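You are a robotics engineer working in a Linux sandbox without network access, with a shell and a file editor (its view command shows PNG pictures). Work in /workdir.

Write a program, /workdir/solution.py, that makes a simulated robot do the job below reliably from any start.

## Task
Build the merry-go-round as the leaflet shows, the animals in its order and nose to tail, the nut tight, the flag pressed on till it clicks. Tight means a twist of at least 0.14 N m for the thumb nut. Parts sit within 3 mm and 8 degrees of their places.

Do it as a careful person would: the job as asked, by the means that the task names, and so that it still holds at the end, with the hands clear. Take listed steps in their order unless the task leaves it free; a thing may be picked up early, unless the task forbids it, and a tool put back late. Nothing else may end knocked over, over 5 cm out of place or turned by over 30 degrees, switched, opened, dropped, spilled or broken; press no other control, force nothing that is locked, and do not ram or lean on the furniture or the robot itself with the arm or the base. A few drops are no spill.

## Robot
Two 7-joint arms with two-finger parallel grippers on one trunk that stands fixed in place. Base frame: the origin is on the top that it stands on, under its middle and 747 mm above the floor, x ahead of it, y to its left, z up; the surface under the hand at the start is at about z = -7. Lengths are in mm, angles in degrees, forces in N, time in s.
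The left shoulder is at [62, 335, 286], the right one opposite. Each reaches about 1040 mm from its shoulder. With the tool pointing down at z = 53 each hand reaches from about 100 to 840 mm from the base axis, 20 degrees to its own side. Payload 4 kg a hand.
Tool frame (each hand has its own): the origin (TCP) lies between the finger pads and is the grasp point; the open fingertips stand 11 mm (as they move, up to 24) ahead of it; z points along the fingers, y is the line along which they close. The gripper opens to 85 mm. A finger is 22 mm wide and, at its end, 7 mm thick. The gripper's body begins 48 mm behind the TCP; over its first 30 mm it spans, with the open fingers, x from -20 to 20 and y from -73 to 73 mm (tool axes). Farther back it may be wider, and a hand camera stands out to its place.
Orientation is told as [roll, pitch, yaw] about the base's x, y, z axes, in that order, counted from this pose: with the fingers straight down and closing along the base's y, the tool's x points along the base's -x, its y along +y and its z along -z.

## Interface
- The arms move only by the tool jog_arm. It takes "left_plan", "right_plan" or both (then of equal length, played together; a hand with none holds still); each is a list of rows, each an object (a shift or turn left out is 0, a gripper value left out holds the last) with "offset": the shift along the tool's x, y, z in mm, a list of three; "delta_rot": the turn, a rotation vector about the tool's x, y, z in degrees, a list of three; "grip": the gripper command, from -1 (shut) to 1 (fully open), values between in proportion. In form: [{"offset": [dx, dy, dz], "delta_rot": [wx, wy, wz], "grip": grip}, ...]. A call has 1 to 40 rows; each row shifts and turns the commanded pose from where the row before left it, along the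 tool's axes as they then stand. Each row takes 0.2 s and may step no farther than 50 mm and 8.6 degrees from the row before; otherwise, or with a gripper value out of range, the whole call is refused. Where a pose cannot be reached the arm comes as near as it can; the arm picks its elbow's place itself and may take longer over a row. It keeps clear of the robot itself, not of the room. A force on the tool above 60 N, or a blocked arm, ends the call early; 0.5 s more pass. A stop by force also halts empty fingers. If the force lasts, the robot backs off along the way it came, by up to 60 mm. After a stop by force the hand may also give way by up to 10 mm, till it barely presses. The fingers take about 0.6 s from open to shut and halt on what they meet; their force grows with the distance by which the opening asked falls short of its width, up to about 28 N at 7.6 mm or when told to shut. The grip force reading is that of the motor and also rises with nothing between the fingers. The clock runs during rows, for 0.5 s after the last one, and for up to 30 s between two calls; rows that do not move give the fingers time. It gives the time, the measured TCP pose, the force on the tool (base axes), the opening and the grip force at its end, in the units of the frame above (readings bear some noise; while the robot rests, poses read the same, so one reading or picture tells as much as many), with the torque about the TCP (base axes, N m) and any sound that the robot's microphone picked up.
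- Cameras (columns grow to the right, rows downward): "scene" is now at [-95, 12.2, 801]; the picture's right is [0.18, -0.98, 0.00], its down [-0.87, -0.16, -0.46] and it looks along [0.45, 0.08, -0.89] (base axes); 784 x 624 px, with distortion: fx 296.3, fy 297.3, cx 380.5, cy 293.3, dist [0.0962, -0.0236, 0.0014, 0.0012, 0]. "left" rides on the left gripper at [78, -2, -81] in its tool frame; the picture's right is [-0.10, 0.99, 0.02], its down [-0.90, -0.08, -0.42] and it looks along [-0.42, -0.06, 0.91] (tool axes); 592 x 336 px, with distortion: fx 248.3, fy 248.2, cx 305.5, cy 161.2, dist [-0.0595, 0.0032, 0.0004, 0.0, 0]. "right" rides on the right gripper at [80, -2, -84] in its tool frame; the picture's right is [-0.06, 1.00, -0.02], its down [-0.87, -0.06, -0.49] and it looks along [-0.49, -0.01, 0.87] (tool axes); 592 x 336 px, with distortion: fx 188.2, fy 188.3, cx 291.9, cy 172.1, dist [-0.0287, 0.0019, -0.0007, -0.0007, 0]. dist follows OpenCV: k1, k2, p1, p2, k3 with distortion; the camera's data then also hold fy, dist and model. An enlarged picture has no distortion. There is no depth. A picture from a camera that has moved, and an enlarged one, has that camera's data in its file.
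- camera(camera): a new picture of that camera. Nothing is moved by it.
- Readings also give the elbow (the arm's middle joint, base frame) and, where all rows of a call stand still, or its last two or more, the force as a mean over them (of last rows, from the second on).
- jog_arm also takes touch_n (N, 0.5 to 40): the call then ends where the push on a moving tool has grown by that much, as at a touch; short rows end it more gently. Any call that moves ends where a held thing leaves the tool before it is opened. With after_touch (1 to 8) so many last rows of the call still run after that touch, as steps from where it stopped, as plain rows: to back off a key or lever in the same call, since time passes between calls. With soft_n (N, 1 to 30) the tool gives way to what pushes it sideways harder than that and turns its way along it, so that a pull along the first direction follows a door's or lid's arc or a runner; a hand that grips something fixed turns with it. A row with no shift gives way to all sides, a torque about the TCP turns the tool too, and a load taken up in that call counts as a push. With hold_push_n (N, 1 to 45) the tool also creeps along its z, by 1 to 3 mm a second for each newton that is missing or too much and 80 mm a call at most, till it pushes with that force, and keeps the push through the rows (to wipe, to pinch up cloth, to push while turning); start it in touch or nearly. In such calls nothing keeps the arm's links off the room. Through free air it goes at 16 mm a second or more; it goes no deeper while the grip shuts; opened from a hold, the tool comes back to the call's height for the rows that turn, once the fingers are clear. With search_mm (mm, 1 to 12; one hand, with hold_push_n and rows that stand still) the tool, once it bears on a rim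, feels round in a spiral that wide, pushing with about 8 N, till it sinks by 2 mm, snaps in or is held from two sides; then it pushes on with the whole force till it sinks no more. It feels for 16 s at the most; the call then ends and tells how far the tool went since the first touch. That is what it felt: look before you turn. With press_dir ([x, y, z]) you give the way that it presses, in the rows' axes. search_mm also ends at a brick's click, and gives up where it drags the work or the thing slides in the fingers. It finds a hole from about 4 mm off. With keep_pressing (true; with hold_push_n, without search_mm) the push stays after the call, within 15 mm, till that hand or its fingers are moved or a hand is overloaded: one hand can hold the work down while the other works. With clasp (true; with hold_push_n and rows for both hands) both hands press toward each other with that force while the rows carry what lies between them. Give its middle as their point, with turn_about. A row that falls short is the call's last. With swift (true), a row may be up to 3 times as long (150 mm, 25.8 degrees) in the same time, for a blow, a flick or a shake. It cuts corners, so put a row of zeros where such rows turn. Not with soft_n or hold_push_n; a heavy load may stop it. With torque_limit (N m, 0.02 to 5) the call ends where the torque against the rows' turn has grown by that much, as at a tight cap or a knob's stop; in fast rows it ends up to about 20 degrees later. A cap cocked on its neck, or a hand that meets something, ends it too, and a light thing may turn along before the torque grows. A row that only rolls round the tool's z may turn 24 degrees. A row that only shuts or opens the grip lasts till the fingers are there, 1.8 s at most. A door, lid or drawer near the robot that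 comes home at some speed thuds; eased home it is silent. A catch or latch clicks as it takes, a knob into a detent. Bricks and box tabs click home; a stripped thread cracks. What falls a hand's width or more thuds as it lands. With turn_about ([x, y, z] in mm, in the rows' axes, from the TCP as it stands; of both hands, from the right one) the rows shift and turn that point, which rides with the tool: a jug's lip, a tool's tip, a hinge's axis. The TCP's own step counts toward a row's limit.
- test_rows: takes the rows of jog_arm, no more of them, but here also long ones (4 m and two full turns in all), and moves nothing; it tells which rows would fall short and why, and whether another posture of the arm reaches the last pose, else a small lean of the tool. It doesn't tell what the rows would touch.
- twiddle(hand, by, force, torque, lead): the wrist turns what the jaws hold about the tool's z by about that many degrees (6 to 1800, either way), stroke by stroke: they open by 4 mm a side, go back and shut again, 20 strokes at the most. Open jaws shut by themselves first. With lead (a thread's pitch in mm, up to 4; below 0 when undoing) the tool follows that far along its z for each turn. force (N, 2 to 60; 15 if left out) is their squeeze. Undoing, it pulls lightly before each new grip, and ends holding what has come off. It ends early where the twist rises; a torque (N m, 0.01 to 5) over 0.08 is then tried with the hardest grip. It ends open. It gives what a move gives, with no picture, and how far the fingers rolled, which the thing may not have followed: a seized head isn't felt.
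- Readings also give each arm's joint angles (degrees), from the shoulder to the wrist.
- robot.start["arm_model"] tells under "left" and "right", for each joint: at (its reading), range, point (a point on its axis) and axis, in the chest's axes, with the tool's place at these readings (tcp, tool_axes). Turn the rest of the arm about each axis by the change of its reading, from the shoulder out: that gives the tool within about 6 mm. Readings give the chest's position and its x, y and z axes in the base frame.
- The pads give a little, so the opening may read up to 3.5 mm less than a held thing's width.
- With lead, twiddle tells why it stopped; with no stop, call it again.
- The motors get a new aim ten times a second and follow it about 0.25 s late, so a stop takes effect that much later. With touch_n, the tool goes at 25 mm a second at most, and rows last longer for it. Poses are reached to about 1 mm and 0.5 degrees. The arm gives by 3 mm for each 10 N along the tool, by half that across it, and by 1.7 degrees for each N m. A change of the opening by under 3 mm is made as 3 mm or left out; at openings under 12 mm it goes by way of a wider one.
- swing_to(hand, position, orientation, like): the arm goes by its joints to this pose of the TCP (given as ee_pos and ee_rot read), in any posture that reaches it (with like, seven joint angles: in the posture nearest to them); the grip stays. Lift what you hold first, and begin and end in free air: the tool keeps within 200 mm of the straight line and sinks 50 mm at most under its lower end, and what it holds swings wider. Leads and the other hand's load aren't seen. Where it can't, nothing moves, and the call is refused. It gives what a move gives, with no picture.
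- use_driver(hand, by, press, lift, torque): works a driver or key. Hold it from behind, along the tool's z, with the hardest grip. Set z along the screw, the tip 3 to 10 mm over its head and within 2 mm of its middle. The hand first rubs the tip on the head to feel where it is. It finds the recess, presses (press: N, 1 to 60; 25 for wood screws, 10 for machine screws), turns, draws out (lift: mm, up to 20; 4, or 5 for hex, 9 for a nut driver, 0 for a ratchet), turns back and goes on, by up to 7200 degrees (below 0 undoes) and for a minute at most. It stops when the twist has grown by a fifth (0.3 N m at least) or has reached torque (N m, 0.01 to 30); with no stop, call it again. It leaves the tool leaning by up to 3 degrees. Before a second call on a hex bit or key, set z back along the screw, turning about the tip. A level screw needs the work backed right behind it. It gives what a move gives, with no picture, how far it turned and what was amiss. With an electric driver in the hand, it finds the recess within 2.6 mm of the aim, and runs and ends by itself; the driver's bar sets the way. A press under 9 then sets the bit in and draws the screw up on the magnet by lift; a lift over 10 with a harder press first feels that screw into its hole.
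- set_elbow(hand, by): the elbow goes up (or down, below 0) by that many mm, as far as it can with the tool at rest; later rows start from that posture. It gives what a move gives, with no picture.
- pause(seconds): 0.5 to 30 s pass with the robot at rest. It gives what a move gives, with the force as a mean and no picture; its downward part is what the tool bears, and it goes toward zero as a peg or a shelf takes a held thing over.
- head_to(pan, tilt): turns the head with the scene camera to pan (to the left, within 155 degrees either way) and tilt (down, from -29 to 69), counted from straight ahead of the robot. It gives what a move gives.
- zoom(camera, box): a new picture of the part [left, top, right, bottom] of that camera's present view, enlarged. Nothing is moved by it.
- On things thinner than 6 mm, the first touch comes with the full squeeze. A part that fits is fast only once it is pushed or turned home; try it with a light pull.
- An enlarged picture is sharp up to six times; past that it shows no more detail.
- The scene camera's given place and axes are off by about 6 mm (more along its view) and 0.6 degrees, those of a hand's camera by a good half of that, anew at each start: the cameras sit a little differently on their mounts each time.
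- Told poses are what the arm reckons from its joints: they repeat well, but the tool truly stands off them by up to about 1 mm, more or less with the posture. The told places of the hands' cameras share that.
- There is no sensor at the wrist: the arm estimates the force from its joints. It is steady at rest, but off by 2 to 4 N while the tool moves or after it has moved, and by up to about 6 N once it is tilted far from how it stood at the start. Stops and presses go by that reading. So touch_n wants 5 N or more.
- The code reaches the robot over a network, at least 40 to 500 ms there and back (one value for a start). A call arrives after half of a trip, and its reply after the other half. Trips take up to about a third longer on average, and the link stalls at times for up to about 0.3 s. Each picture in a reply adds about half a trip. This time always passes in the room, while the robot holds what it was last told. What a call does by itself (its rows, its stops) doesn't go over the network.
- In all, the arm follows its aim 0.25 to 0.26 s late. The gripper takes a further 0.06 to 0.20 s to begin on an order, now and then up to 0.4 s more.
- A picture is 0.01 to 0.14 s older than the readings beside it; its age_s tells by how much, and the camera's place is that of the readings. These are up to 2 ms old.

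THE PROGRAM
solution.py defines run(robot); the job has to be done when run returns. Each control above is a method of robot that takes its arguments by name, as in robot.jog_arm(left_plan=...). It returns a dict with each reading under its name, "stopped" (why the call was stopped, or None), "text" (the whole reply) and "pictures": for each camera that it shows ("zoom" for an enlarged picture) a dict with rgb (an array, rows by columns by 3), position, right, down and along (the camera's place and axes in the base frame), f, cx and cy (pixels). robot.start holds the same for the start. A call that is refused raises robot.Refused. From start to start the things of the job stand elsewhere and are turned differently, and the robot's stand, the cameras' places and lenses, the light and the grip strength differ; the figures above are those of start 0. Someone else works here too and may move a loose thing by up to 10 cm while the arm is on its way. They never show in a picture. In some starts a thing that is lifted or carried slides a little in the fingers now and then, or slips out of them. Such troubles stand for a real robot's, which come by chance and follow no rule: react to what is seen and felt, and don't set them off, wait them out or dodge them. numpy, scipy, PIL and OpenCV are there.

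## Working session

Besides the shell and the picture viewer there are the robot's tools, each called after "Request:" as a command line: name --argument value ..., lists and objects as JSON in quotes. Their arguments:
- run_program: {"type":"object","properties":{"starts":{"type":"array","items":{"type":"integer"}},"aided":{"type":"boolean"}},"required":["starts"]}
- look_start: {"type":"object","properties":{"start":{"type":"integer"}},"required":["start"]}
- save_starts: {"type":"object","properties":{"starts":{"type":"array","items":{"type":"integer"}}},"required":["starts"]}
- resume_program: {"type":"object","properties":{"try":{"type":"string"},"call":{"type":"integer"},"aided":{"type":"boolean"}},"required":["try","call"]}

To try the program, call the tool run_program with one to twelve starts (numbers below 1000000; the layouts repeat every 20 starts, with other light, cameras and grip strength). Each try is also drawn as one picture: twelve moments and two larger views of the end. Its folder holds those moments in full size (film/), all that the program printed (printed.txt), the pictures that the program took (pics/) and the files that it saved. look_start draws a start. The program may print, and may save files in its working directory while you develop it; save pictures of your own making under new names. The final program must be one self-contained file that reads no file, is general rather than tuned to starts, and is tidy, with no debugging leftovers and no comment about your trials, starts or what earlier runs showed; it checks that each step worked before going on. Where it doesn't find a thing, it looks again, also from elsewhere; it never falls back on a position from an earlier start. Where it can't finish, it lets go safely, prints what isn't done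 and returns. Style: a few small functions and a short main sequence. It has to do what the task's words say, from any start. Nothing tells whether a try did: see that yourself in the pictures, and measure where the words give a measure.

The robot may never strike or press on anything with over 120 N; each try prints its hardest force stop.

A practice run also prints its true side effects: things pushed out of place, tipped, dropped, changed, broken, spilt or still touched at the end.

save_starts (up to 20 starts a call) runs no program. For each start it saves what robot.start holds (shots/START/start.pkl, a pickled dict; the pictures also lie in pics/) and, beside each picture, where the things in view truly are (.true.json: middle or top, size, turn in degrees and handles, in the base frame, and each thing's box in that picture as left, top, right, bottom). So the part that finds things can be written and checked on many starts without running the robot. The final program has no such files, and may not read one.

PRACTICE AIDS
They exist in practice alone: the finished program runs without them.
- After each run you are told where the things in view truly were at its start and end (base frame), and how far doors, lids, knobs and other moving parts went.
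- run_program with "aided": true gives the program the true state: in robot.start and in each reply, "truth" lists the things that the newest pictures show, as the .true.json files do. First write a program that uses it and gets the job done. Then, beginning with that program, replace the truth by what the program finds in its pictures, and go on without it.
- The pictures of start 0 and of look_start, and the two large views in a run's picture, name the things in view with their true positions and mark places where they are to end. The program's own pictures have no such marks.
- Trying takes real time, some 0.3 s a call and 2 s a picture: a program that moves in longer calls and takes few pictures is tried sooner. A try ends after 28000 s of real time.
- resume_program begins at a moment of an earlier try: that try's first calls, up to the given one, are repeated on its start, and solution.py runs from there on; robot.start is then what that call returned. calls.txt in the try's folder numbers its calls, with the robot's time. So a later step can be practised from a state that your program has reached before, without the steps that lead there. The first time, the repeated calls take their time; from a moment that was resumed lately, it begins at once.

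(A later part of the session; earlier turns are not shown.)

```bash
cd /workdir && cat src/a_pose.py src/e_room.py src/g_find.py; cat ex/probe.py; cat ex/log.py
```

```text
"""Builds the merry-go-round from its leaflet.

Every thing has a small solid model. Colour tells where to look for it, its edges in enlarged
pictures give its pose, and the same model keeps the hands clear of it.
Poses are 4 x 4 matrices; lengths are in mm, angles in degrees.
"""
from contextlib import contextmanager, suppress
from copy import copy
from functools import lru_cache
from itertools import islice, product
from math import remainder
from operator import itemgetter

import cv2
import numpy as np
from numpy.linalg import inv, norm
from scipy.optimize import least_squares, linear_sum_assignment
from scipy.spatial.transform import Rotation


class Trouble(Exception):
    """A step did not work out."""


# ---------------------------------------------------------------- poses and arm kinematics

def shift(x=0.0, y=0.0, z=0.0):
    pose = np.eye(4)
    pose[:3, 3] = x, y, z
    return pose


def turn(axes, degrees):
    pose = np.eye(4)
    pose[:3, :3] = Rotation.from_euler(axes, degrees, degrees=True).as_matrix()
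    return pose


def orbit(point, degrees):
    """A turn round the upright line through a point."""
    return shift(*point) @ turn('z', degrees) @ inv(shift(*point))


def from_vector(six):
    """The pose for a shift and a rotation vector."""
    pose = shift(*six[:3])
    pose[:3, :3] = cv2.Rodrigues(np.radians(six[3:6]))[0]
    return pose


def to_vector(pose):
    return np.r_[pose[:3, 3], Rotation.from_matrix(pose[:3, :3]).as_rotvec(degrees=True)]


def apply(pose, points):
    return np.asarray(points) @ pose[:3, :3].T + pose[:3, 3]


def unit(vectors):
    return vectors / (norm(vectors, axis=-1, keepdims=True) + 1e-9)


def bearing(vector):
    return np.degrees(np.arctan2(vector[1], vector[0]))


def tilt(pose):
    return np.degrees(np.arccos(np.clip(pose[2, 2], -1, 1)))


def level(pose):
    return shift(*pose[:3, 3]) @ turn('z', bearing(pose[:, 0]))


def scaled(pose, scale):
    return shift(*pose[:3, 3] * (scale - 1)) @ pose


def tool_at(point, yaw, lean):
    """A tool pose with the fingers down, leaning towards its camera (or away, below 0)."""
    return shift(*point) @ turn('yz', [180 - lean, yaw])


UPPER_ARM, FOREARM, WRIST = 420.8, 314.3, 309.5


def forward(shoulder, q):
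    """The tool pose for six joint angles, with the elbow straight above the arm."""
    return (shift(*shoulder) @ turn('ZY', q[:2]) @ shift(z=UPPER_ARM) @ turn('y', q[2])
            @ shift(z=FOREARM) @ turn('ZYZ', q[3:]) @ shift(z=WRIST) @ turn('z', 180))


def posture(shoulder, pose):
    """The six joint angles that give a tool pose."""
    wrist = apply(pose, [0, 0, -WRIST]) - shoulder
    span = np.clip(norm(wrist), 150, 730)
    bend = np.arccos((span ** 2 - UPPER_ARM ** 2 - FOREARM ** 2) / (2 * UPPER_ARM * FOREARM))
    pitch = np.degrees(np.arccos(unit(wrist)[2]) - np.arcsin(FOREARM * np.sin(bend) / span))
    pan, bend = bearing(wrist), np.degrees(bend)
    rest = turn('ZY', [pan, pitch + bend]).T[:3, :3] @ pose[:3, :3] * [-1, -1, 1]
    return np.array([pan, pitch, bend, bearing(rest[:, 2]), tilt(rest), bearing(rest[2] * [-1, 1, 1])])


def cheapest(options, surcharge):
    """The item of (cost, item) pairs that costs least with its surcharge; None if all cost infinitely much."""
    best = np.inf, None
    for cost, item in sorted(options, key=itemgetter(0)):
        if cost < best[0] - 0.3:
            best = min(best, (cost + surcharge(item), item), key=itemgetter(0))
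    return best[1]


# ---------------------------------------------------------------- the room

HEIGHTS = {'base': 0, 'collar': 20, 'deck': 30, 'column': 58, 'roof': 102, 'nut': 134, 'flag': 150}
ROD_TIP = 161


def plane(height):
    """A grid of points over the table."""
    return np.mgrid[-40:640:2.0, -700:720:2.0, :1].transpose(3, 1, 2, 0)[0] + [0, 0, height]


class Room:
    """What is known about the table and the things on it."""

    def __init__(self):
        self.things = {name: Thing(name) for name in SHAPES}
        self.known, self.built, self.order = set(), ['base'], list(ANIMALS)
        self.table, self.sides, self.growths = -5.0, (-460, 460), (0.93, 1, 1.07)
        self.clicked, self.setbacks, self.tried = False, 0, []
        arm = [Solid(rectangle(0, 50, -20, 400)), block(112, 112, 30, shift(z=10))]
        mast = [Solid(rectangle(0, 60, -20, 900)), block(145, 110, 80, shift(12, 0, 170))]
        self.fixtures = [Thing('arm', 1, shift(60, y), arm) for y in (-330, 330)] + [Thing('mast', 1, shift(), mast)]

    def __getitem__(self, name):
        return self.things[name]

    @property
    def anchor(self):
        """The topmost of the large discs on the rod: it shows where the merry-go-round stands."""
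        return self[[name for name in self.built if name in ('base', 'deck', 'roof')][-1]]

    def whim(self):
        """A random cost that grows with each setback, so that a step is tried in other ways."""
        return self.setbacks * np.random.random()

    def others(self, *names):
        """All that is known but the named things; the animals that are built in count as a part of the deck."""
        names += tuple(name for name in self.built if name in ANIMALS)
        return [self[name] for name in SHAPES if name in self.known and name not in names] + self.fixtures

    def count_built(self, name, built):
        self.built = [part for part in self.built if part != name] + [name] * built
        riders = [SHAPES[animal][0].at(slot) for animal, slot in zip(self.order, DECK_SLOTS) if animal in self.built]
        self.things['deck'] = Thing('deck', self['deck'].scale, self['deck'].pose, SHAPES['deck'] + riders)

    @contextmanager
    def without(self, names):
        known, self.known = self.known, self.known - set(names)
        yield
        self.known = known

    def gap(self, thing, *ignored):
        """How far a thing is from the nearest other one, up to 30 mm."""
        return min(other.distance(thing.points, 30).min(initial=30) for other in self.others(thing.name, *ignored))

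    def put(self, thing):
        self.things[thing.name] = thing
        self.known.add(thing.name)

    def move_built(self, motion):
        for name in self.built:
            self.put(self[name].at(motion @ self[name].pose))

    def note(self, thing):
        """Takes over a new sighting; what is built moves as one."""
        if thing.name == self.anchor.name and self.anchor.pose is not None:
            thing = thing.at(max(thing.alike(), key=lambda pose: pose[:3, 0] @ self.anchor.pose[:3, 0]))
            self.move_built(level(thing.pose) @ inv(level(self.anchor.pose)))
        self.put(thing)

    def measure(self, base):
        """Takes the table's height and extent and the size of the kit from the base."""
        self.table, self.growths = base.pose[2, 3], (1,)
        self.sides = min(-460, base.pose[1, 3] - 620), max(460, base.pose[1, 3] + 560)
        self.note(base)
        for name in SHAPES.keys() - {'leaflet'}:
            self[name].scale = base.scale

    def note_clutter(self, hand, hues, saturation, height, least):
        """Makes an obstacle of coloured patches at the far side of the table, and of all that is behind them."""
        picture = hand.picture(blinds=hand.blinds(hand.pose) + [self[name].points for name in self.known])
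        grid = plane(self.table + height)
        ahead, left, _ = np.moveaxis(grid - self['base'].middle, 2, 0)
        like = cv2.inRange(cv2.cvtColor(picture.rgb, cv2.COLOR_RGB2HSV), (hues[0], saturation, 0.15), (hues[1], 1.0, 9.0))
        like = (sample(like * picture.clear, picture.project(grid)) > 127) & (ahead > 50) & (left * hand.side > 190)
        blobs = cv2.connectedComponents(cv2.medianBlur(np.uint8(like), 3))[1]
        points = grid[(blobs > 0) & (np.bincount(blobs.ravel())[blobs] > least)]
        points = points[np.all([self[name].distance(points, 60) > 50 for name in self.known - {'leaflet'}], axis=0)]
        if len(points):
            points = points[:, None, :2] + [(-13, -13), (-13, 13), (250, 0), (250, -150 * hand.side)]
            outline = cv2.approxPolyDP(cv2.convexHull(np.float32(points).reshape(-1, 2)), 3, True)[:, 0] @ [1, 1j]
            self.fixtures.append(Thing('clutter', 1, shift(z=self.table + height), [slab(outline, height)]))

    def seat(self, name):
        """The pose of a part in the finished merry-go-round."""
        scale = self['base'].scale
        if name in ANIMALS:
            return level(self['deck'].pose) @ scaled(DECK_SLOTS[self.order.index(name)], scale)
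        return shift(*self.anchor.pose[:3, 3]) @ shift(z=(HEIGHTS[name] - HEIGHTS[self.anchor.name]) * scale)

    def ground(self, point, name):
        """The height of the top on which a thing would rest at a point."""
        if name in self.built:
            return self.table + HEIGHTS[name] * self[name].scale
        plumb = np.r_[point[:2], self.table] + np.c_[50:-0.1:-0.2] * [0, 0, 1]
        inside = plumb[:, 2] < self.table + 0.1
        for top in self.others(name):
            if top.name in ('rack', 'base', 'deck', 'roof') and name not in ('rack', 'leaflet'):
                inside |= top.distance(plumb, 1) < 0.1
        return plumb[inside.argmax(), 2]

    def settled(self, thing, eye):
        """A sighting rid of a tilt too slight to be seen, and drawn out of its ground along the line of sight."""
        if thing.name in RINGS:
            thing = thing.at(thing.alike()[0])
        if tilt(thing.pose) * thing.size.max() < 190:
            thing = thing.at(level(thing.pose)).centred(thing.middle)
        bottom, sight = thing.pose[2, 3] if tilt(thing.pose) < 10 else thing.points[:, 2].min(), unit(eye - thing.middle)
        sunk = (self.ground(thing.middle, thing.name) - bottom) / sight[2]
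        return thing.centred(thing.middle + sight * sunk * (0 < sunk < 9 and thing.name not in ('leaflet', *self.built)))

    def spots(self, picture, name):
        """The likeliest places of a thing by its colour, leaving out what is known to be something else."""
        _, radius, place = PATCHES[name]
        grid = plane(self.table + place[2])
        like = sample(likeness(picture.rgb, name) * picture.clear, picture.project(grid))
        patch = cv2.GaussianBlur(like, (0, 0), radius / 4) - cv2.GaussianBlur(like, (0, 0), radius * 0.8)
        peaks = (patch == cv2.dilate(patch, np.ones((radius, radius)))) & (patch > 0.05)
        if name == 'rack':  # the board on the other side is of the same wood
            peaks &= grid[..., 1] < self['base'].middle[1]
        away = 200
        for haunt in self[name], self['rack' if name in ANIMALS else name]:
            if haunt.pose is not None:
                away = np.minimum(haunt.distance(grid[peaks], 200), away)
        spots = grid[peaks][np.argsort(-patch[peaks] / (away + 100))]
        return (spot for spot in spots if name in self.built[1:] or not self.explains(name, spot, picture.eye))

    def explains(self, name, spot, eye):
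        """Whether what shows at a spot is another known thing that may be of the named one's colour."""
        ray, hits = spot + unit(eye - spot) * np.c_[400:-31:-5], [(np.inf, False)]
        for other in self.others(name, 'rack'):
            mimic = (other.name not in PATCHES or other.name == 'leaflet' or other.name != 'horse'
                     and np.cos(np.radians(PATCHES[other.name][0] - (PATCHES[name][0] or 0))) > 0.85)
            hits += [(depth, mimic) for depth in np.flatnonzero(other.distance(ray, 5) < 3 * mimic)]
        return min(hits)[1]

    def guesses(self, picture, name, spot, rises=(0,)):
        """A thing in each pose in which it might show its colour at a spot, or higher up on the line of sight."""
        sight = picture.eye - spot
        grounds = {self.ground(spot + sight * rise / sight[2], name) for rise in rises}
        for way, ground, growth in product(self[name].resting_ways(), grounds, self.growths if name == 'base' else [1]):
            patch = self[name].at(way).patch
            place = spot + sight * (ground + patch[2] - spot[2]) / sight[2]
            yield self[name].at(shift(*(place - patch)) @ way, growth)


# ---------------------------------------------------------------- finding things

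def lookouts(hand, ahead):
    """Tool poses from which the camera looks over the table, or ahead at the leaflet."""
    if ahead:
        return [tool_at((270, y * hand.side, 410), 0, lean) @ shift(*-hand.mount[:3, 3])
                for y, lean in product((10, 110, -70), (17, 35))]
    places = (400, 370, 180, 0), (330, 330, 180, 10), (410, 120, 180, 0), (400, 220, 130, 10), (330, 300, 250, 0)
    return [tool_at((x, y * hand.side, 350), yaw * hand.side, lean) for x, y, yaw, lean in places]


def post(hand):
    """A parking pose from which the camera looks across at the merry-go-round."""
    aside = np.array([110, 300 * hand.side, 0])
    return tool_at(hand.room['base'].middle + aside + [0, 0, 230], bearing(-aside), 30)


def spot(hand, overview, name):
    """Enlarges the likeliest places of a thing in an overview, and notes it if one of them shows it."""
    room, found = hand.room, []
    hunches = [list(room.guesses(overview, name, place, (0, 20, 40))) for place in islice(room.spots(overview, name), 4)]
    if name in HEIGHTS and room[name].pose is not None:  # it may have slipped down the rod
        hunches.append([room[name].at(room.seat(name) @ turn('z', bearing(room[name].pose[:, 0])))])
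    for guesses in hunches:
        reach = max(14, PATCHES[name][1] * 0.8)
        picture = hand.picture(np.mean([guess.middle for guess in guesses], 0), room[name].size.max() / 2 + reach + 8)
        seen = recognise(picture, guesses, reach, room.others(name))
        found += [(score, thing) for score, thing in seen if name == 'leaflet' or picture.tint(thing) > 0.15]
        if any(score > SURE for score, _ in found):
            break
    if found:
        room.note(room.settled(max(found, key=itemgetter(0))[1], overview.eye))


def search(hand, *names, skip=0):
    """Finds things anywhere on the table: from where the hands are, then from one lookout after another."""
    room, hands, ahead = hand.room, (hand, hand.partner), 'leaflet' in names
    room.known -= set(names)
    stations = [(each, each.pose) for each in hands if not ahead]
    stations += [(each, pose) for each in hands for pose in lookouts(each, ahead)]
    for each, pose in stations[skip:] + stations[:skip]:
        each.travel(pose)
        if not each.held and pose[2, 3] > 240:
            each.open(85)
        overview = each.picture()
        for name in names:
            if name not in room.known:
                spot(each, overview, name)
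        if room.known.issuperset(names):
            return
    raise Trouble('not found: ' + ', '.join(set(names) - room.known))


def go_to_see(hand, thing, options):
    """Goes to that one of some (cost, tool pose) options that suits best for a picture of a thing."""
    def surcharge(pose):
        cost = hand.strain([pose, shift(z=100) @ pose]) + hand.room.whim()
        if cost < np.inf:
            cost += hand.crowding([pose], hand.opening, 5 if hand.held else 25)
        if cost < np.inf:
            view = Picture(hand, hand.lens, pose, hand.blinds(pose))
            cost += 4 - 4 * view.share(thing, hand.room.others(thing.name))
            if thing.name in ANIMALS:  # seen edge on, head and tail look much the same
                cost += 5 * max(0, 0.3 - abs(unit(view.eye - thing.middle) @ thing.pose[:3, 1]))
        return cost
    pose = cheapest(options, surcharge)
    if pose is None:
        raise Trouble(f'there is no view of the {thing.name}')
    hand.travel(pose)


def viewpoints(hand, thing, earlier, aside=0, leans=(-50, -27, 0, 15, 30)):
    """Costs and tool poses that aim the camera at a thing, or aside of it; cheap if unlike earlier pictures."""
    now = posture(hand.shoulder, hand.pose)
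    for yaw, lean, farther in product(range(0, 360, 20), leans, (0, 60, 130)):
        tool = tool_at((0, 0, 0), yaw, lean)
        eye, sight = (tool @ hand.mount)[:3, 3], (tool @ hand.mount)[:3, :3] @ unit([aside, 0, 1])
        pose = shift(*(thing.middle - sight * (215 + thing.size.max() / 3 + farther) - eye)) @ tool
        alike = sum(6 * max(0, 0.6 - norm(sight - unit(thing.middle - picture.eye)))
                    + 0.4 * pose[:3, 1] @ picture.tool[:3, 1] for picture in earlier)
        yield alike + farther / 120 + abs(lean - 8) / 70 + abs(posture(hand.shoulder, pose) - now).max() / 200, pose


def look(hand, name, earlier, *style):
    """A picture of a thing from a new side, and its likeliest poses; if it is gone, it is found anew."""
    room, earlier = hand.room, list(earlier)
    for skip in 0, 0, 2, 4:
        if name not in room.known:
            search(hand, name, skip=skip)
        thing = room[name]
        go_to_see(hand, thing, viewpoints(hand, thing, earlier, *style))
        picture = hand.portrait(thing)
        found = recognise(picture, [thing, *room.guesses(picture, name, thing.patch)], 14, room.others(name))
        if found:
            room.note(found[0][1])
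            return picture, [thing for _, thing in found]
        earlier.append(picture)
        room.known.discard(name)
    raise Trouble(f'the {name} cannot be made out')


def locate(hand, name):
    """Measures the pose of a thing from two sides."""
    room, views = hand.room, []
    for _ in range(5):
        views.insert(0, look(hand, name, [picture for picture, _ in views]))
        for view in views[1:]:
            pictures, found = zip(view, views[0])
            eyes = [picture.eye for picture in pictures]
            middle = crossing(eyes, [things[0].middle for things in found])
            _, thing = max((fit(guess.centred(middle), pictures, (3, 3, 3, 8, 8, 8), 2.5, room.others(name))
                            for things in found for guess in things[:2]), key=itemgetter(0))
            if min(picture.score(thing, room.others(name)) for picture in pictures) > SEEN - 0.05:
                return room.note(room.settled(thing, np.mean(eyes, 0)))
    raise Trouble(f'the views of the {name} do not agree')


def glance(hand, thing, spread):
    """Corrects the pose of a thing from where the hand is; tells whether it is still about there, or hidden."""
    def merit(pair):
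        return pair[0] - abs(bearing((inv(thing.pose) @ pair[1].pose)[:, 0])) ** 2 / 45000

    picture, others = hand.portrait(thing), hand.room.others(thing.name)
    spin = 180 // len(thing.alike()) if thing.name == 'deck' else 0
    spun = [thing.at(thing.pose @ turn('z', yaw)) for yaw in range(-spin, spin + 1, 3)]
    slid = sorted((picture.slide(guess, 6, 1.5) for guess in spun), key=merit)
    score, seen = max((fit(guess, [picture], spread, 2, others) for _, guess in [(0, thing)] + slid[-3:]), key=merit)
    if score > SEEN - 0.1:
        hand.room.note(seen)
    return score > SEEN - 0.1 or picture.share(thing, others) < 0.35


def calibrate(hand, size_spread):
    """Finds how the camera truly sits on the hand, from views of the base that have to agree."""
    room, told, matches = hand.room, hand.mount, []

    def change(values):
        hand.mount = told @ from_vector(values)
        return room['base'].at(shift(*values[6:9]) @ level(room['base'].pose), 1 + values[9])

    for style in list(product((-0.6, 0.6), ((0, 15), (-50, -40)))) * 6:
        before = room['base']
        picture, _ = look(hand, 'base', [match[0] for match in matches], *style)
        if norm((room['base'].middle - before.middle)[:2]) > 20:
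            matches = []
        matches += picture.match(room['base'], 0.7)
        if len(matches) == 8:
            base = solve(change, (3, 3, 5, 0.35, 0.35, 0.35, 20, 20, 20, size_spread), matches)
            if min(match[0].score(base) for match in matches) > SEEN - 0.1:
                return room.measure(base)
            matches, hand.mount = matches[4:], told
    raise Trouble(f'the views of the {hand.name} camera do not agree')


ICONS = (110.5, 0, 257), (190.5, 0, 257), (-129.5, 0, 172), (-49.5, 0, 172)  # of the leaflet's four animal steps


def read_leaflet(hand):
    """The animals in the order in which the leaflet's steps show them."""
    for pose in lookouts(hand, True):
        hand.travel(pose)
        spot(hand, hand.picture(), 'leaflet')
        shares = []
        for icon in apply(hand.room['leaflet'].pose @ SHEET, ICONS):
            picture = hand.picture(icon, 30)
            pixels = picture.project(icon) + np.mgrid[-9:10, -9:10].T * picture.focal / norm(icon - picture.eye)
            colours = sample(picture.rgb, pixels)
            shares.append([0 if name == 'horse' else likeness(colours, name, 45).mean() for name in ANIMALS])
        steps, animals = linear_sum_assignment(shares, maximize=True)
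        if sorted(np.array(shares)[steps, animals])[1] > 0.05:
            return [ANIMALS[k] for k in animals]
    raise Trouble('the leaflet cannot be read')

def run(robot):
    room = Room()
    L, R = Hand(robot, room, 'left'), Hand(robot, room, 'right')
    def show(tag, r=None):
        r = robot.camera(camera='right'); T = {t['name'].split()[-1]: t for t in r['truth']}
        print(tag, R.pose[:3, 3].round(1), {n: (T[n]['centre'], T[n]['yaw'], T[n]['tilt']) for n in ('rack', 'parrot') if n in T})
    show('start')
    R.follow([shift(z=22) @ R.pose], 12); show('up')
    for axis, a in ('z', 6), ('x', 4), ('y', 4), ('z', 12):
        P = R.pose; tab = shift(396, -299, 28)
        R.follow([tab @ turn(axis, s * a) @ inv(tab) @ P for s in (1, -1, 1, -1, 0)], 12); show(axis)

# ======== development logging
import pickle,builtins,sys,time,traceback
np.set_printoptions(precision=1,suppress=True,linewidth=200)
_f=open('log.txt','w',buffering=1); _S={'t':0,'depth':0,'T':{},'n':0}; _P=[]; _J=open('joints.txt','w',buffering=1)
def _log(*a): builtins.print(f"{_S['t']:.0f}"+' '*_S['depth'],*a,file=_f)
def print(*a): _log('PRINT',*a); builtins.print(*a)
def _yl(P): return int((bearing(P[:,1])+90)%360-180),int(round(np.degrees(np.arctan2(-P[2,0],-P[2,2]))))
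def _err(t):
    T=_S['T'].get(t.name); s=f"{t.middle} y{bearing(t.pose[:,0]):.0f} t{tilt(t.pose):.1f}"
    return s+(f" err{t.middle-T['centre']} y{T['yaw']:.0f} t{T['tilt']}" if T else '')
class _Rob:
    def __init__(s,r): s.r=r; s.start=r.start; s.Refused=r.Refused
    def __getattr__(s,n):
        def f(**k):
            _S['n']+=1
            try: r=getattr(s.r,n)(**k)
            except s.Refused as e: _log('REFUSED',n,e); raise
            _S['t']=r.get('time_s',_S['t'])
            if n in('zoom','camera'): _S['T']={**_S['T'],**{t['name'].split()[-1]:t for t in r.get('truth',[])}}; return r
            _S['T']={}
            h=k.get('hand') or ('left' if 'left_plan' in k else 'right')
            builtins.print(_S['n'],int(_S['t']),h[0],n[:3],len(k.get(h+'_plan',[])),np.int32(r[h+'_ee_pos']),np.int32(r[h+'_joint angles']),np.int32(r[h+'_elbow']),file=_J)
            x=[l for l in r['text'].split('\n') if not l.startswith(('left','right','chest','head','time_s','truth'))]
            x=' '.join(x).replace('the force on the tool changed by as much as was asked','TOUCH').replace("; the commanded pose now lies on the row's line, as far along as the tool got",'')
            if r['stopped'] or n!='jog_arm' or len(k)>1 or 'heard' in x or 'reach' in x: _log(f"#{_S['n']}",n,[a for a in k if a not in('hand','left_plan','right_plan')],np.array(r[h+'_ee_pos']),'F',np.array(r[h+'_contact_force']),'w',r[h+'_gripper_width'],x[:260])
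            return r
        return f
def _wrap(name,after=None,owner=None):
    f=getattr(owner,name) if owner else globals()[name]
    def g(*a,**k):
        _S['depth']+=1
        try: r=f(*a,**k)
        except Trouble as e: _S['depth']-=1; _log(name,'TROUBLE',e); raise
        _S['depth']-=1
        if after: _log(name,after(r,*a,**k))
        return r
    g.__name__=name
    setattr(owner,name,g) if owner else globals().__setitem__(name,g)
_pic=Hand.picture
def _picture(h,*a,**k):
    p=_pic(h,*a,**k); p.k=len(_P); st=[f.name for f in traceback.extract_stack() if f.name not in('g','_picture','portrait','<genexpr>')]
    if len(_P)%20==19: pickle.dump(_P,open('log.pkl','wb'))
    if len(_P)>460: raise SystemError('too many pictures')
    _P.append(dict(k=p.k,n=_S['n'],t=_S['t'],hand=h.name,tool=h.pose,mount=h.mount,grey=h.grey,opening=h.opening,f=p.focal,c=p.centre,stack=st[-3:],fits=[],table=h.room.table,built=list(h.room.built),
        held=h.held and (h.held.name,h.held.scale,h.held.pose),known=set(h.room.known),things={n:(t.scale,t.pose) for n,t in h.room.things.items()},truth=_S['T'])); return p
Hand.picture=_picture
_fit=fit
def fit(thing,pictures,*a,**k):
    r=_fit(thing,pictures,*a,**k)
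    for p in pictures: _P[p.k]['fits'].append((r[0],r[1].name,r[1].scale,r[1].pose,len(pictures)))
    return r
_best=lambda n=1:f"p{len(_P)-1} {max([f[0] for f in _P[-1]['fits'] if f[4]>=n],default=0):.2f}"
_wrap('spot',lambda r,h,o,n:f"{h.name[0]} {n} {_best()} "+(_err(h.room[n]) if n in h.room.known else 'NO'))
_wrap('look',lambda r,h,n,*e:f"{n} {_yl(h.pose)} {_best()} {_err(h.room[n])}")
_wrap('locate',lambda r,h,n:f"{n} {_best(2)} {_err(h.room[n])}")
_wrap('glance',lambda r,h,t,*s:f"{t.name} {r} {_best()} d{h.room[t.name].middle-t.middle} y{bearing(h.room[t.name].pose[:,0]):.1f}")
_wrap('calibrate',lambda r,h,s:f"{h.name} s={h.room['base'].scale:.3f} table {h.room.table:.1f} {_err(h.room['base'])}")
_wrap('read_leaflet',lambda r,h:r)
_wrap('pick',lambda r,h,n,*a:f"{n} {_yl(h.pose)} w{h.opening} {h.held.middle}")
_wrap('check_hold',lambda r,h:f"p{len(_P)-3} own{_P[-3]['fits'][-1][0]:.2f} both{_P[-3]['fits'][0][0]:.2f}>{max(f[0] for f in _P[-3]['fits'][:9]):.2f}/{_P[-3]['fits'][0][4]}/{len(_P[-3]['fits'])} fix{_P[-2]['fits'][0][0]:.2f}{(h.room.anchor.pose-_P[-2]['fits'][0][3])[:3,3]} d{to_vector(inv(_P[-3]['held'][2])@h.held.pose)} {_err(h.held.at(h.pose@h.held.pose))}")
_low=lower
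def lower(h,z,*a):
    z0=h.pose[2,3]; r=_low(h,z,*a); _log(' lower',h.held.name,r,_yl(h.pose),f'short {h.pose[2,3]-z0+z:.1f}'); return r
_wrap('place',lambda r,h,holder,*a:holder)
_wrap('is_seated',lambda r,h,n,*a:f"{n} {r} {min((to_vector(inv(h.room.seat(n))@p) for p in h.room[n].alike()),key=norm)}")
_wrap('travel',None,Hand)
_wrap('stroke',lambda r,h,P,n:f'{n} {h.name} {_yl(P[0])} {_yl(P[-1])} {len(P)}')
_wrap('take_stock',lambda r,h:h.room.built)
_wrap('note_clutter',lambda r,room,*p,**k:[f.box[:,:2].ravel() for f in room.fixtures[3:]]+[_S['T'].get('tub',{}).get(k) for k in('centre','size')],Room)
_wrap('drag',lambda r,h,n,m:f'{n} {r} {_yl(h.pose)}')
_wrap('shove',lambda r,h,n,m:f'{n} {r} {_yl(h.pose)}')
_run=run
def run(robot):
    t0=time.process_time()
    try: _run(_Rob(robot))
    except Exception: _log(traceback.format_exc()); builtins.print('CRASH',traceback.format_exc()[-300:])
    finally: _log('END cpu',int(time.process_time()-t0),'pics',len(_P),'calls',_S['n']); pickle.dump(_P,open('log.pkl','wb'))
```

```bash
cd /workdir && cat src/b_shapes.py src/c_vision.py; cat ed.py; cat t51.py
```

```text
# ---------------------------------------------------------------- models of the things

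def pairs(*numbers):
    """Points of a plane, as complex numbers."""
    return np.reshape(numbers, (-1, 2)) @ [1, 1j]


def oval(x, z, long, short, angle=0):
    rim = np.exp(2j * np.pi * np.arange(14) / 14)
    return x + 1j * z + (long * rim.real + 1j * short * rim.imag) * np.exp(1j * np.radians(angle))


def rectangle(left, right, bottom, top):
    return pairs(left, bottom, right, bottom, right, top, left, top)


def upright(point, y=0.0):
    return np.array([point.real, y, point.imag])


def dots(outline, spacing):
    """Points along a closed outline, each with the direction of its side."""
    for start, side in zip(outline, np.roll(outline, -1) - outline):
        count = int(np.ceil(abs(side) / spacing))
        for k in range(count):
            yield start + side * (k + 0.5) / count, side / abs(side)


class Solid:
    """An anticlockwise outline in the x-z plane, spun round z or drawn out along y.

    Its edges are rows of point, direction and the normals of the two faces that meet there.
    Paint is a list of outlines on the flat faces; on a spun solid, a corner without a bend is paint.
    """

    def __init__(self, outline, thickness=None, paint=()):
        self.outline, self.thickness, self.to_local = outline, thickness, np.eye(4)
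        self.sides = np.roll(outline, -1) - outline
        normals = -1j * self.sides / abs(self.sides)
        corners = [[upright(v) for v in row] for row in zip(outline, np.roll(normals, 1), normals)]
        spacing = max(2, np.ptp(outline.real) / 25, np.ptp(outline.imag) / 25)
        rows = self.drawn_edges(corners, spacing, paint) if thickness else self.spun_edges(corners, spacing)
        self.edges = np.array(list(rows))

    def at(self, pose):
        other = copy(self)
        other.to_local, other.edges = self.to_local @ inv(pose), self.edges @ pose[:3, :3].T
        other.edges[:, 0] += pose[:3, 3]
        return other

    def spun_edges(self, corners, spacing):
        across = np.array([0, 1.0, 0])
        rings = [([point, across, a, b], int(np.clip(3 * point[0], 12, 72))) for point, a, b in corners if point[0]]
        for point, way in dots(self.outline, spacing):
            normal, bend = upright(-1j * way), across * way.imag * np.tan(np.pi / 48)
            if way.imag > 0.5:
                rings.append(([upright(point), upright(way), normal - bend, normal + bend], 48))
        for edge, count in rings:
            yield from np.array(edge) @ Rotation.from_euler('z', np.c_[:count] * 2 * np.pi / count).as_matrix()

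    def drawn_edges(self, corners, spacing, paint):
        across, half = np.array([0, 1.0, 0]), self.thickness / 2
        for (point, a, b), y in product(corners, (-0.6, 0, 0.6)):
            yield point + across * y * half, across, a, b
        for face, line in product((-1, 1), (self.outline, *paint)):
            for point, way in dots(line, spacing):
                other = upright(-1j * way) if line is self.outline else across * face
                yield upright(point, half * face), upright(way), across * face, other

    def distance(self, points):
        """How far points lie outside the solid (below 0 inside)."""
        x, y, z = apply(self.to_local, points).T
        offset = ((x if self.thickness else np.hypot(x, y)) + 1j * z)[:, None] - self.outline
        gap = abs(offset - np.clip((offset / self.sides).real, 0, 1) * self.sides).min(1)
        gap[np.angle(np.roll(offset, -1, 1) * offset.conj()).sum(1) > np.pi] *= -1
        if not self.thickness:
            return gap
        beside = abs(y) - self.thickness / 2
        return np.where((gap > 0) & (beside > 0), np.hypot(gap, beside), np.maximum(gap, beside))


def ring(radius, height, bore, stripes=()):
    return [Solid(np.r_[bore, radius + 1j * np.r_[0, stripes, height], bore + 1j * height])]


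def animal(saddle, eye, *body):
    foot = pairs(-4, 4, -12, 4, -12, 0, -7, 0, -7, -9, 7, -9, 7, 0, 12, 0, 12, 4, 4, 4)
    return [Solid(np.r_[foot, pairs(*body)], 10, [oval(*saddle), oval(*eye, 1.5, 1.5)[::2]])]


def slab(outline, height):
    """An outline in the x-y plane, drawn out downwards."""
    return Solid(outline, height).at(shift(z=-height / 2) @ turn('x', -90))


def block(length, width, height, top):
    return slab(rectangle(-length / 2, length / 2, -width / 2, width / 2), height).at(top)


SHEET = shift(z=9) @ turn('xz', [-31, -90])  # the leaflet leans back
DECK_SLOTS = [turn('z', 90 * k) @ shift(50, 0, 10) @ turn('z', 90) for k in range(4)]
RACK_SLOTS = [shift(40, y, 14) for y in (-105, -35, 35, 105)]
SHAPES = {
    'base': [Solid(pairs(0, 0, 77.6, 0, 77.6, 15.2, 77.2, 16, 76.2, 16.8, 68, 20, 4, 20, 4, 140, 3, 142,
                         3, 158.5, 1.5, 161, 0, 161))],
    'collar': ring(13, 10, 4.5),
    'deck': [Solid(pairs(4.4, 0, 71.9, 0, 71.9, 10, 15, 10, 15, 28, 4.4, 28))]
            + [block(15, 11, 9, slot) for slot in DECK_SLOTS],
    'column': ring(11, 44, 4.5, [6, 9, 20, 23, 34, 37]),
    'roof': [Solid(np.r_[4.4, 75, np.interp([75, 72, 66, 48, 45, 28, 24, 15], [15, 75], [15 + 20j, 75 + 4j]),
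                         15 + 32j, 4.4 + 32j])],
    'nut': ring(14, 13, 4.3),
    'flag': [Solid(pairs(3, 0, 9, 0, 9, 15, 1.8, 18.5, 1.8, 46, 0, 46, 0, 13, 3, 13)),
             Solid(pairs(1, 30, 21, 38, 1, 46), 2)],
    'horse': animal((-3, 30.4, 6, 4), (17, 43.3), 4, 20.3, 9.2, 22, 17.8, 11.1, 21.6, 12.8, 13.2, 25.6,
                    17.5, 38.7, 24, 36, 25.5, 39.9, 16.6, 48.2, 14.8, 48.2, 13, 52, 12, 47.5, 6.4, 34.4,
                    -3, 35.6, -10, 34.6, -15, 31.7, -24.6, 28.7, -23.6, 22.6, -17.2, 26.6, -16.8, 24.6,
                    -21.5, 12.5, -18, 10.7, -10, 21.3, -4, 20.2),
    'elephant': animal((-6.1, 34.6, 7.9, 7), (16.9, 38.4), 4, 20, 5, 20, 5.8, 10, 12.8, 10, 12.9, 26.8,
                       18.6, 28.2, 22, 16.8, 25.7, 17.6, 22.8, 36, 21.6, 41, 17.8, 45.4, 13, 47, 8.5, 45.6,
                       4.3, 42.2, -3.5, 44, -11, 42.7, -16, 40, -19.6, 35.8, -20.8, 31, -19.6, 26.3,
                       -17.8, 23.6, -16.8, 10.2, -9.9, 10.2, -9, 19, -4, 18),
    'parrot': animal((0, 28.3, 8.9, 4.5, 35), (15, 44.3), 4, 21, 7.5, 23.3, 11.5, 26.6, 14.2, 30.8,
                     15.2, 35.6, 19, 38.5, 23.7, 37.9, 23.7, 43.7, 19.3, 46.3, 17, 49.2, 13, 50.3, 9, 49.1,
                     6, 45.6, 5.5, 40.4, 0, 39.3, -5, 36.3, -9.3, 30, -11.3, 24.1, -25.4, 15, -23.7, 10.2,
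                     -9, 18.3, -4, 19),
    'fish': animal((2, 30.2, 6.9, 4.1, -15), (17, 33.2), 4, 20.6, 12, 21.5, 18.3, 23.8, 22.4, 27.4,
                   23.9, 31.5, 22.4, 35.8, 18.3, 39.3, 12, 41.6, 8, 42.2, -2.9, 49.4, -3.9, 41, -8.4, 39.3,
                   -13.4, 34.4, -24.7, 43.4, -22, 32, -24.7, 20.3, -13.4, 29, -12.4, 27.4, -8.4, 24, -4, 22.3),
    'rack': [block(150, 280, 14, shift(z=14))],
    'leaflet': [Solid(rectangle(-210, 210, 0, 297), 2, [rectangle(-200, 200, 10, 266), oval(121, 48, 32, 32)]).at(SHEET)],
}
ANIMALS = ('elephant', 'parrot', 'fish', 'horse')
RINGS = ('collar', 'column', 'nut')

# How things may lie: their tilt, and their spin round their own upright.
FALLEN = {name: [(90, 0)] for name in RINGS}
FALLEN['flag'] = [(96, 76), (96, 128), (96, 180), (96, -128), (96, -76), (73, 80), (73, -80)]
FALLEN.update({name: [(90, 90), (90, -90), *product(tips, [0])] for name, tips in zip(ANIMALS, (
    (54, 98, -79, -169), (72, -48, -133), (69, 154, -58, -90), (56, 81, -56, -78, -148)))})

# The patch of colour that gives a thing away: its hue (None for white), its radius and its place.
PATCHES = {
    'base': (223, 70, (0, 0, 18)), 'collar': (46, 12, (0, 0, 7)), 'deck': (46, 65, (0, 0, 10)),
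    'column': (130, 12, (0, 0, 33)), 'roof': (358, 65, (0, 0, 12)), 'nut': (268, 13, (0, 0, 8)),
    'flag': (332, 10, (0, 0, 9)), 'horse': (None, 12, (0, 0, 30)), 'elephant': (226, 13, (0, 0, 30)),
    'parrot': (128, 13, (0, 0, 30)), 'fish': (22, 13, (0, 0, 30)), 'rack': (36, 110, (0, 0, 14)),
    'leaflet': (355, 35, apply(SHEET, (121, 0, 48))),
}


class Thing:
    """A model at its size, with the pose where it was last seen (None if that is not known)."""

    def __init__(self, name, scale=1.0, pose=None, solids=None):
        self.name, self.scale, self.pose = name, scale, pose
        self.solids = solids or SHAPES[name]
        self.edges = np.concatenate([solid.edges for solid in self.solids])
        self.box = np.array([self.edges[:, 0].min(0), self.edges[:, 0].max(0)])
        self.cloud = self.edges[::len(self.edges) // 400 + 1, 0]
        if name in ('base', 'deck'):  # their striped rims show edges that the models do not have
            self.edges = self.edges[self.edges[:, 0, 2] > 9]
        bend = (unit(self.edges[:, 2]) * unit(self.edges[:, 3])).sum(1)
        self.marked = (bend < 0.8) | (bend > 0.9999)

    def at(self, pose, growth=1):
        other = copy(self)
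        other.pose, other.scale = pose, self.scale * growth
        return other

    def turned(self, rotation):
        return self.at(shift(*self.middle) @ rotation @ shift(*-self.middle) @ self.pose)

    def centred(self, point):
        return self.at(shift(*(point - self.middle)) @ self.pose)

    @property
    def middle(self):
        return apply(self.pose, self.box.mean(0) * self.scale)

    @property
    def patch(self):
        return apply(self.pose, np.multiply(PATCHES[self.name][2], self.scale))

    @property
    def size(self):
        return np.ptp(self.box, axis=0) * self.scale

    @property
    def points(self):
        return apply(self.pose, self.cloud * self.scale)

    def alike(self):
        """All the poses in which it takes up the same room."""
        if self.name in (*ANIMALS, 'rack', 'leaflet') or self.solids != SHAPES[self.name]:
            return [self.pose]
        if self.name == 'deck':
            return [self.pose @ turn('z', yaw) for yaw in range(0, 360, 90)]
        ends = [self.pose]
        if self.name in RINGS:
            ends.append(self.pose @ shift(z=self.size[2]) @ turn('x', 180))
        return [shift(*end[:3, 3]) @ turn('ZYZ', [bearing(end[:, 2]), tilt(end), spin])
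                for end, spin in product(ends, range(0, 360, 20)) if tilt(end) < 135]

    def attitudes(self):
        """The poses in which it may stand or lie on a level top, at one heading."""
        fallen = [turn('YZ', angles) for angles in FALLEN.get(self.name, ())]
        return [np.eye(4)] + [shift(z=-self.at(way).points[:, 2].min()) @ way for way in fallen]

    def resting_ways(self):
        """Its attitudes at all the headings that look different."""
        yaws = range(*{'deck': (0, 360, 4), 'rack': (-40, 41, 4), 'leaflet': (-32, 33, 4)}.get(self.name, (0, 360, 12)))
        return [turn('z', yaw) @ way for way in self.attitudes()
                for yaw in ([0] if self.name in ('base', 'roof', *RINGS) and tilt(way) < 1 else yaws)]

    def distance(self, points, far):
        """How far points lie outside it; infinite for those that are clearly farther than far."""
        local = apply(inv(self.pose), points) / self.scale
        near = ((local > self.box[0] - far) & (local < self.box[1] + far)).all(-1)
        gap = np.full(near.shape, np.inf)
        if near.any():
            gap[near] = np.min([solid.distance(local[near]) for solid in self.solids], axis=0) * self.scale
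        return gap

    def visible_edges(self, eye, others=(), most=2000):
        """Points and directions of at most so many edges that show from a place, in the model's own frame."""
        sight = unit(apply(inv(self.pose), eye) / self.scale - self.edges[:, 0])
        facing = (self.edges[:, 2:] * sight[:, None]).sum(2)
        shown = np.flatnonzero(np.where(self.marked, facing.max(1) > 0.12, facing.prod(1) < 0))
        shown = shown[np.linspace(0, len(shown) - 1, min(most, len(shown)), dtype=int)]
        edges, sight = self.edges[shown], sight[shown]
        steps = 1 + np.arange(14)[:, None] ** 1.7
        rays = apply(self.pose, (edges[:, :1] + sight[:, None] * steps) * self.scale)
        free = np.all([thing.distance(rays, 0).min(1) > -0.1 for thing in (self, *others)], axis=0)
        return edges[free, 0], edges[free, 1]


# ---------------------------------------------------------------- seeing

def sample(image, pixels):
    pixels = np.float32(pixels)
    return cv2.remap(image, pixels[..., 0], pixels[..., 1], cv2.INTER_LINEAR)


def evened(normals):
    """Edge normals weighted so that rare directions count as much as common ones."""
    return normals @ np.linalg.cholesky(inv(normals.T @ normals + np.eye(2) / 2))


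class Picture:
    """An enlarged, undistorted picture from a hand's camera; blinds are clouds of points that block its view."""

    def __init__(self, hand, data, tool, blinds):
        self.hand, self.tool = hand, tool
        self.focal, self.centre = data['f'], np.array([data['cx'], data['cy']])
        self.rgb = np.float32(data['rgb'] / hand.grey)
        self.fields = {}
        self.clear = np.ones(self.rgb.shape[:2], np.float32)
        for blind in blinds:
            cv2.fillConvexPoly(self.clear, cv2.convexHull(np.int32(self.project(blind))), 0)

    @property
    def eye(self):
        return (self.tool @ self.hand.mount)[:3, 3]

    def project(self, points):
        local = apply(inv(self.tool @ self.hand.mount), points)
        return local[..., :2] / np.maximum(local[..., 2:], 1) * self.focal + self.centre

    def sharpness(self, thing):
        """Pixels for each mm at a thing."""
        return self.focal / norm(thing.middle - self.eye)

    def edge_strength(self, pixels, normals, blur, saturate):
        """How well the picture shows edges with these normals at these pixels."""
        blur = max(1, round(blur))
        if blur not in self.fields:
            smooth = cv2.GaussianBlur(3 * self.rgb - 2 * self.rgb.mean(2, keepdims=True), (0, 0), blur)
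            slope = (np.gradient(smooth, axis=1) + 1j * np.gradient(smooth, axis=0)) * blur
            field = (slope ** 2).sum(2) * self.clear
            self.fields[blur] = np.float32(np.dstack([field.real, field.imag]))
        field = sample(self.fields[blur], pixels) @ [1, 1j]
        along = (field * (normals @ [1, -1j]) ** 2).real
        return along / (abs(field) + 0.025 ** 2) if saturate else along / np.sqrt(abs(field) + 1e-9)

    def outline(self, thing, others=(), most=2000):
        """The edge points of a thing that this picture should show, their pixels and normals."""
        points, ways = thing.visible_edges(self.eye, others, most)
        pixels = self.project(apply(thing.pose, points * thing.scale))
        ahead = self.project(apply(thing.pose, (points + 0.1 * ways) * thing.scale)) - pixels
        shown = sample(self.clear, pixels[None])[0] > 0.9 if len(pixels) else []
        return points[shown], pixels[shown], unit(ahead[shown, ::-1] * [1, -1])

    def share(self, thing, others=()):
        """How much of a thing's outline is neither hidden nor outside the picture."""
        return len(self.outline(thing, others)[0]) / max(1, len(thing.visible_edges(self.eye)[0]))

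    def match(self, thing, reach, others=()):
        """Pairs the edge points of a thing with the best edges within reach (mm) of them."""
        points, pixels, normals = self.outline(thing, others)
        if len(points) < 10:
            return []
        reach = max(2.5, reach * self.sharpness(thing))
        steps = np.linspace(-reach, reach, 21)
        strength = self.edge_strength(pixels + normals * steps[:, None, None], normals, reach / 6, False)
        before, here, after = strength[:-2], strength[1:-1], strength[2:]
        peaks = here * (here > before) * (here >= after)
        best = (peaks * np.exp(-(steps[1:-1, None] / reach) ** 2)).argmax(0), np.arange(len(points))
        offset = steps[best[0] + 1] + reach / 20 * ((after - before) / (2 * here - before - after + 1e-9))[best]
        found = peaks[best] > 0.012
        return [(self, points[found], (pixels + normals * offset[:, None])[found], normals[found] * 5 / reach)]

    def score(self, thing, others=()):
        """From 0 to 1: how much of a thing's outline shows where it is thought to be, in all directions."""
        points, pixels, normals = self.outline(thing, others)
        if len(points) < max(30, len(thing.visible_edges(self.eye)[0]) / 4):
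            return 0
        steps = np.linspace(-1, 1, 3)[:, None, None] * max(1, 0.2 * self.sharpness(thing))
        strength = self.edge_strength(pixels + normals * steps, normals, 1, True).max(0)
        return np.linalg.eigvalsh(evened(normals).T * strength @ evened(normals)) @ [0.75, 0.25]

    def tint(self, thing):
        """The share of a thing's place in the picture that has its colour."""
        mask = np.zeros(self.clear.shape, np.uint8)
        cv2.fillConvexPoly(mask, cv2.convexHull(np.int32(self.outline(thing)[1])), 1)
        return likeness(self.rgb, thing.name)[mask > 0].mean()

    def slide(self, thing, reach, step):
        """Slides a thing over the table to where its outline suits best; gives that score and thing."""
        points, _, normals = self.outline(thing, most=200)
        if len(points) < 30:
            return 0, thing
        moves = np.mgrid[-reach:reach + 0.1:step, -reach:reach + 0.1:step, :1].reshape(3, -1).T
        pixels = self.project(apply(thing.pose, points * thing.scale) + moves[:, None])
        strength = self.edge_strength(pixels, normals, 0.4 * step * self.sharpness(thing), True)
        scores = strength @ (evened(normals) ** 2).mean(1)
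        return scores.max(), thing.at(shift(*moves[scores.argmax()]) @ thing.pose)


def likeness(rgb, name, leeway=18):
    """From 0 to 1 for each pixel: how like the colour of a thing it is."""
    hue, saturation, value = np.moveaxis(cv2.cvtColor(rgb, cv2.COLOR_RGB2HSV), 2, 0)
    if PATCHES[name][0] is None:
        return np.clip(rgb.min(2) - 0.4, 0, 1)
    pale = {'rack': 0.05, 'collar': 0.35, 'deck': 0.35, 'fish': 0.4}.get(name, 0.15)
    off = abs((hue - PATCHES[name][0] + 180) % 360 - 180) / (leeway if 10 < PATCHES[name][0] < 60 else 32)
    return np.clip(2 - 2 * off, 0, 1) * np.clip((saturation - pale) / 0.25, 0, 1) * (value > 0.15)


def solve(change, spread, matches):
    """The thing change(values) that lies best on matched edges; spread is how large the values may be."""
    def misfit(values):
        thing, errors = change(values * spread), []
        for picture, points, pixels, normals in matches:
            errors.extend(((picture.project(apply(thing.pose, points * thing.scale)) - pixels) * normals).sum(1))
        return np.r_[np.sign(errors) * np.sqrt(np.log1p(np.square(errors))) / 2, values]
    return change(least_squares(misfit, np.zeros(len(spread)), max_nfev=2 * len(spread)).x * spread)


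def fit(thing, pictures, spread, reach, others=(), axes=np.eye(4)):
    """Moves a thing onto its edges, by about spread along and round some axes; gives its score and the thing."""
    pivot = shift(*(thing.middle - axes[:3, 3])) @ axes
    rest = inv(pivot) @ thing.pose
    for within in np.geomspace(reach, 0.6, 5):
        matches = [match for picture in pictures for match in picture.match(thing, within, others)]
        thing = solve(lambda six: thing.at(pivot @ from_vector(six) @ rest), spread, matches)
    return np.mean([picture.score(thing, others) for picture in pictures]), thing


def nudge(thing, picture, reach, others=()):
    """Like fit, but only shifts the thing, and only across the line of sight."""
    sight = unit(thing.middle - picture.eye)
    axes = turn('ZY', [bearing(sight), np.degrees(np.arccos(sight[2]))])
    return fit(thing, [picture], (2, 2, 0, 0, 0, 0), reach, others, axes)


SEEN, SURE = 0.62, 0.8  # the scores from which a thing counts as seen, and as seen beyond doubt


def tumbles(picture, thing, reach):
    """The likeliest poses of a thing that may lie any way up."""
    ways = [turn('ZXY', [yaw, roll, pitch]) for roll, step in zip(range(-90, 91, 30), (360, 60, 36, 30, 36, 60, 360))
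            for yaw, pitch in product(range(0, 360, 20), range(0, 360, step))]
    tweaks = [turn('xyz', angles) for angles in product((-10, 0, 10), repeat=3)]
    step = max(3, thing.size.max() / 25)
    rough = sorted((picture.slide(thing.turned(way), reach, step) for way in ways), key=itemgetter(0))
    return [max((picture.slide(guess.turned(tweak), step, step / 2) for tweak in tweaks), key=itemgetter(0))[1]
            for _, guess in rough[-20:]]


def best_fits(picture, guesses, reach, others):
    step = max(1.7, guesses[0].size.max() / 45)
    rough = sorted((picture.slide(guess, reach, step) for guess in guesses), key=itemgetter(0))
    spread = (5, 5, 0, 0, 0, 5) if guesses[0].name == 'rack' else (5, 5, 5, 3, 3, 5)
    return [fit(thing, [picture], spread, 1.5 * step, others) for score, thing in rough[-6:] if score > 0.25]


def recognise(picture, guesses, reach, others):
    """Scores and things, best first, for those guesses at a thing that the picture bears out; it may also have tumbled."""
    found = best_fits(picture, guesses, reach, others)
    if guesses[0].name not in ('rack', 'leaflet', *picture.hand.room.built) and all(score < SURE for score, _ in found):
        tumbled = tumbles(picture, guesses[0].centred(np.mean([guess.middle for guess in guesses], 0)), reach + 7)
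        found += [(score - (1.1 - picture.share(thing, others)) / 2, thing)
                  for score, thing in best_fits(picture, tumbled, 0, others)]
    return sorted((pair for pair in found if pair[0] > SEEN), key=itemgetter(0), reverse=True)


def crossing(eyes, points):
    """Where the lines of sight from eyes through points come nearest to each other."""
    across = [np.eye(3) - np.outer(way, way) for way in unit(np.subtract(points, eyes))]
    return np.linalg.lstsq(sum(across), sum(a @ point for a, point in zip(across, points)), rcond=None)[0]
def sub(f,*pairs):
    p=[x for x in __import__('glob').glob('/workdir/src/*.py')+__import__('glob').glob('/workdir/ex/*.py') if f in x.split('/')[-1]]; assert len(p)==1,p; p=p[0]; s=open(p).read()
    for a,b in zip(pairs[::2],pairs[1::2]):
        if isinstance(a,tuple):
            i=s.index(a[0]); j=s.index(a[1],i) if a[1] else len(s); s=s[:i]+b+s[j:]
        else:
            assert a in s,a; s=s.replace(a,b)
    open(p,'w').write(s)
# planner coverage for fallen parts
from w2 import *
from multiprocessing import Pool
import dev
G=drag.__globals__
def job(a):
    seed,names=a; rng=np.random.default_rng(seed); n=names[seed%len(names)]; i=int(rng.integers(40))
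    try: room,L,R=world(i)
    except KeyError: return f'{seed} skip'
    room.order=['horse','elephant','parrot','fish']; seq=['collar','deck',*room.order,'column','roof','nut','flag']
    if room[n].pose is None: return f'{seed} skip'
    for m in seq[:seq.index(n)]:
        room.put(room[m].at(room.seat(m)@turn('z',rng.uniform(0,360)*(m=='deck')))); room.count_built(m,True)
    th=room[n]; A=th.attitudes(); k=int(rng.choice([1,2,1,2,1,2,*range(3,len(A))])) if n in ANIMALS else int(rng.integers(len(A)))
    while True:
        u=rng.choice([0,1,rng.random()]); p=th.middle*u+room['base'].middle*(1-u)+rng.normal(0,55,3)
        t=th.at(turn('z',rng.uniform(0,360))@A[k]); t=t.at(shift(*(p-t.middle)[:2],room.ground(p,n))@t.pose)
        if room.gap(t.at(shift(z=.5)@t.pose))>0 and (room.ground(p,n)<room.table+16 or n in ANIMALS and room.ground(p,n)>room.table+33): break
    room.put(t); o=[]; S={'done':False}
    def pick(h,n,pose,w,op): o.append(f"{h.name[0]}{yl(pose)}")
    def place(h,holder,goal,op): room.put(room[n].at(goal)); o[-1]+=f">{holder}{tilt(goal):.0f}"; S['done']=holder!='rack'
    def stroke(h,P,m):
        if m=='deck' and n!='deck': o.append('turn'); return
        t=room[m].at(P[-1]@inv(P[0])@room[m].pose); t=t.at(shift(z=room.ground(t.middle,m)-t.points[:,2].min())@t.pose); room.put(t); o.append(f'drag{h.name[0]}')
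    G.update(shove=lambda *a:False,pick=pick,place=place,stroke=stroke,locate=lambda *a:None); t0=time.time()
    for _ in range(8):
        h=nearer_hand(R,n)
        if not any(m(e,n) for m,e in product((carry,work_free),(h,h.partner))):
            room.setbacks+=2; o.append('X'+str([sorted({yl(p[2]) for x in takes(e,room[n]) for p in x[-1]}) for e in (R,L)])+str((room[n].middle-room['base'].pose[:3,3]).round()))
            if __import__('os').environ.get('ONCE'): pickle.dump((room.known,room.built,{k:t.pose for k,t in room.things.items()},i,n),open(f'/tmp/bad{seed}.pkl','wb')); break
            if room.setbacks>2: break
        if S['done']: break
    return f"{seed} {'ok ' if S['done'] else 'BAD'} w{i} {n} a{k} {(t.middle-room['base'].pose[:3,3]).round()} y{bearing(t.pose[:,2]):.0f} {time.time()-t0:.0f}s "+' '.join(o)
if __name__=='__main__':
    names=sys.argv[3:] or ANIMALS
    for r in Pool(2).imap_unordered(job,[(s,names) for s in range(int(sys.argv[1]),int(sys.argv[2]))]): print(r,flush=True)
```

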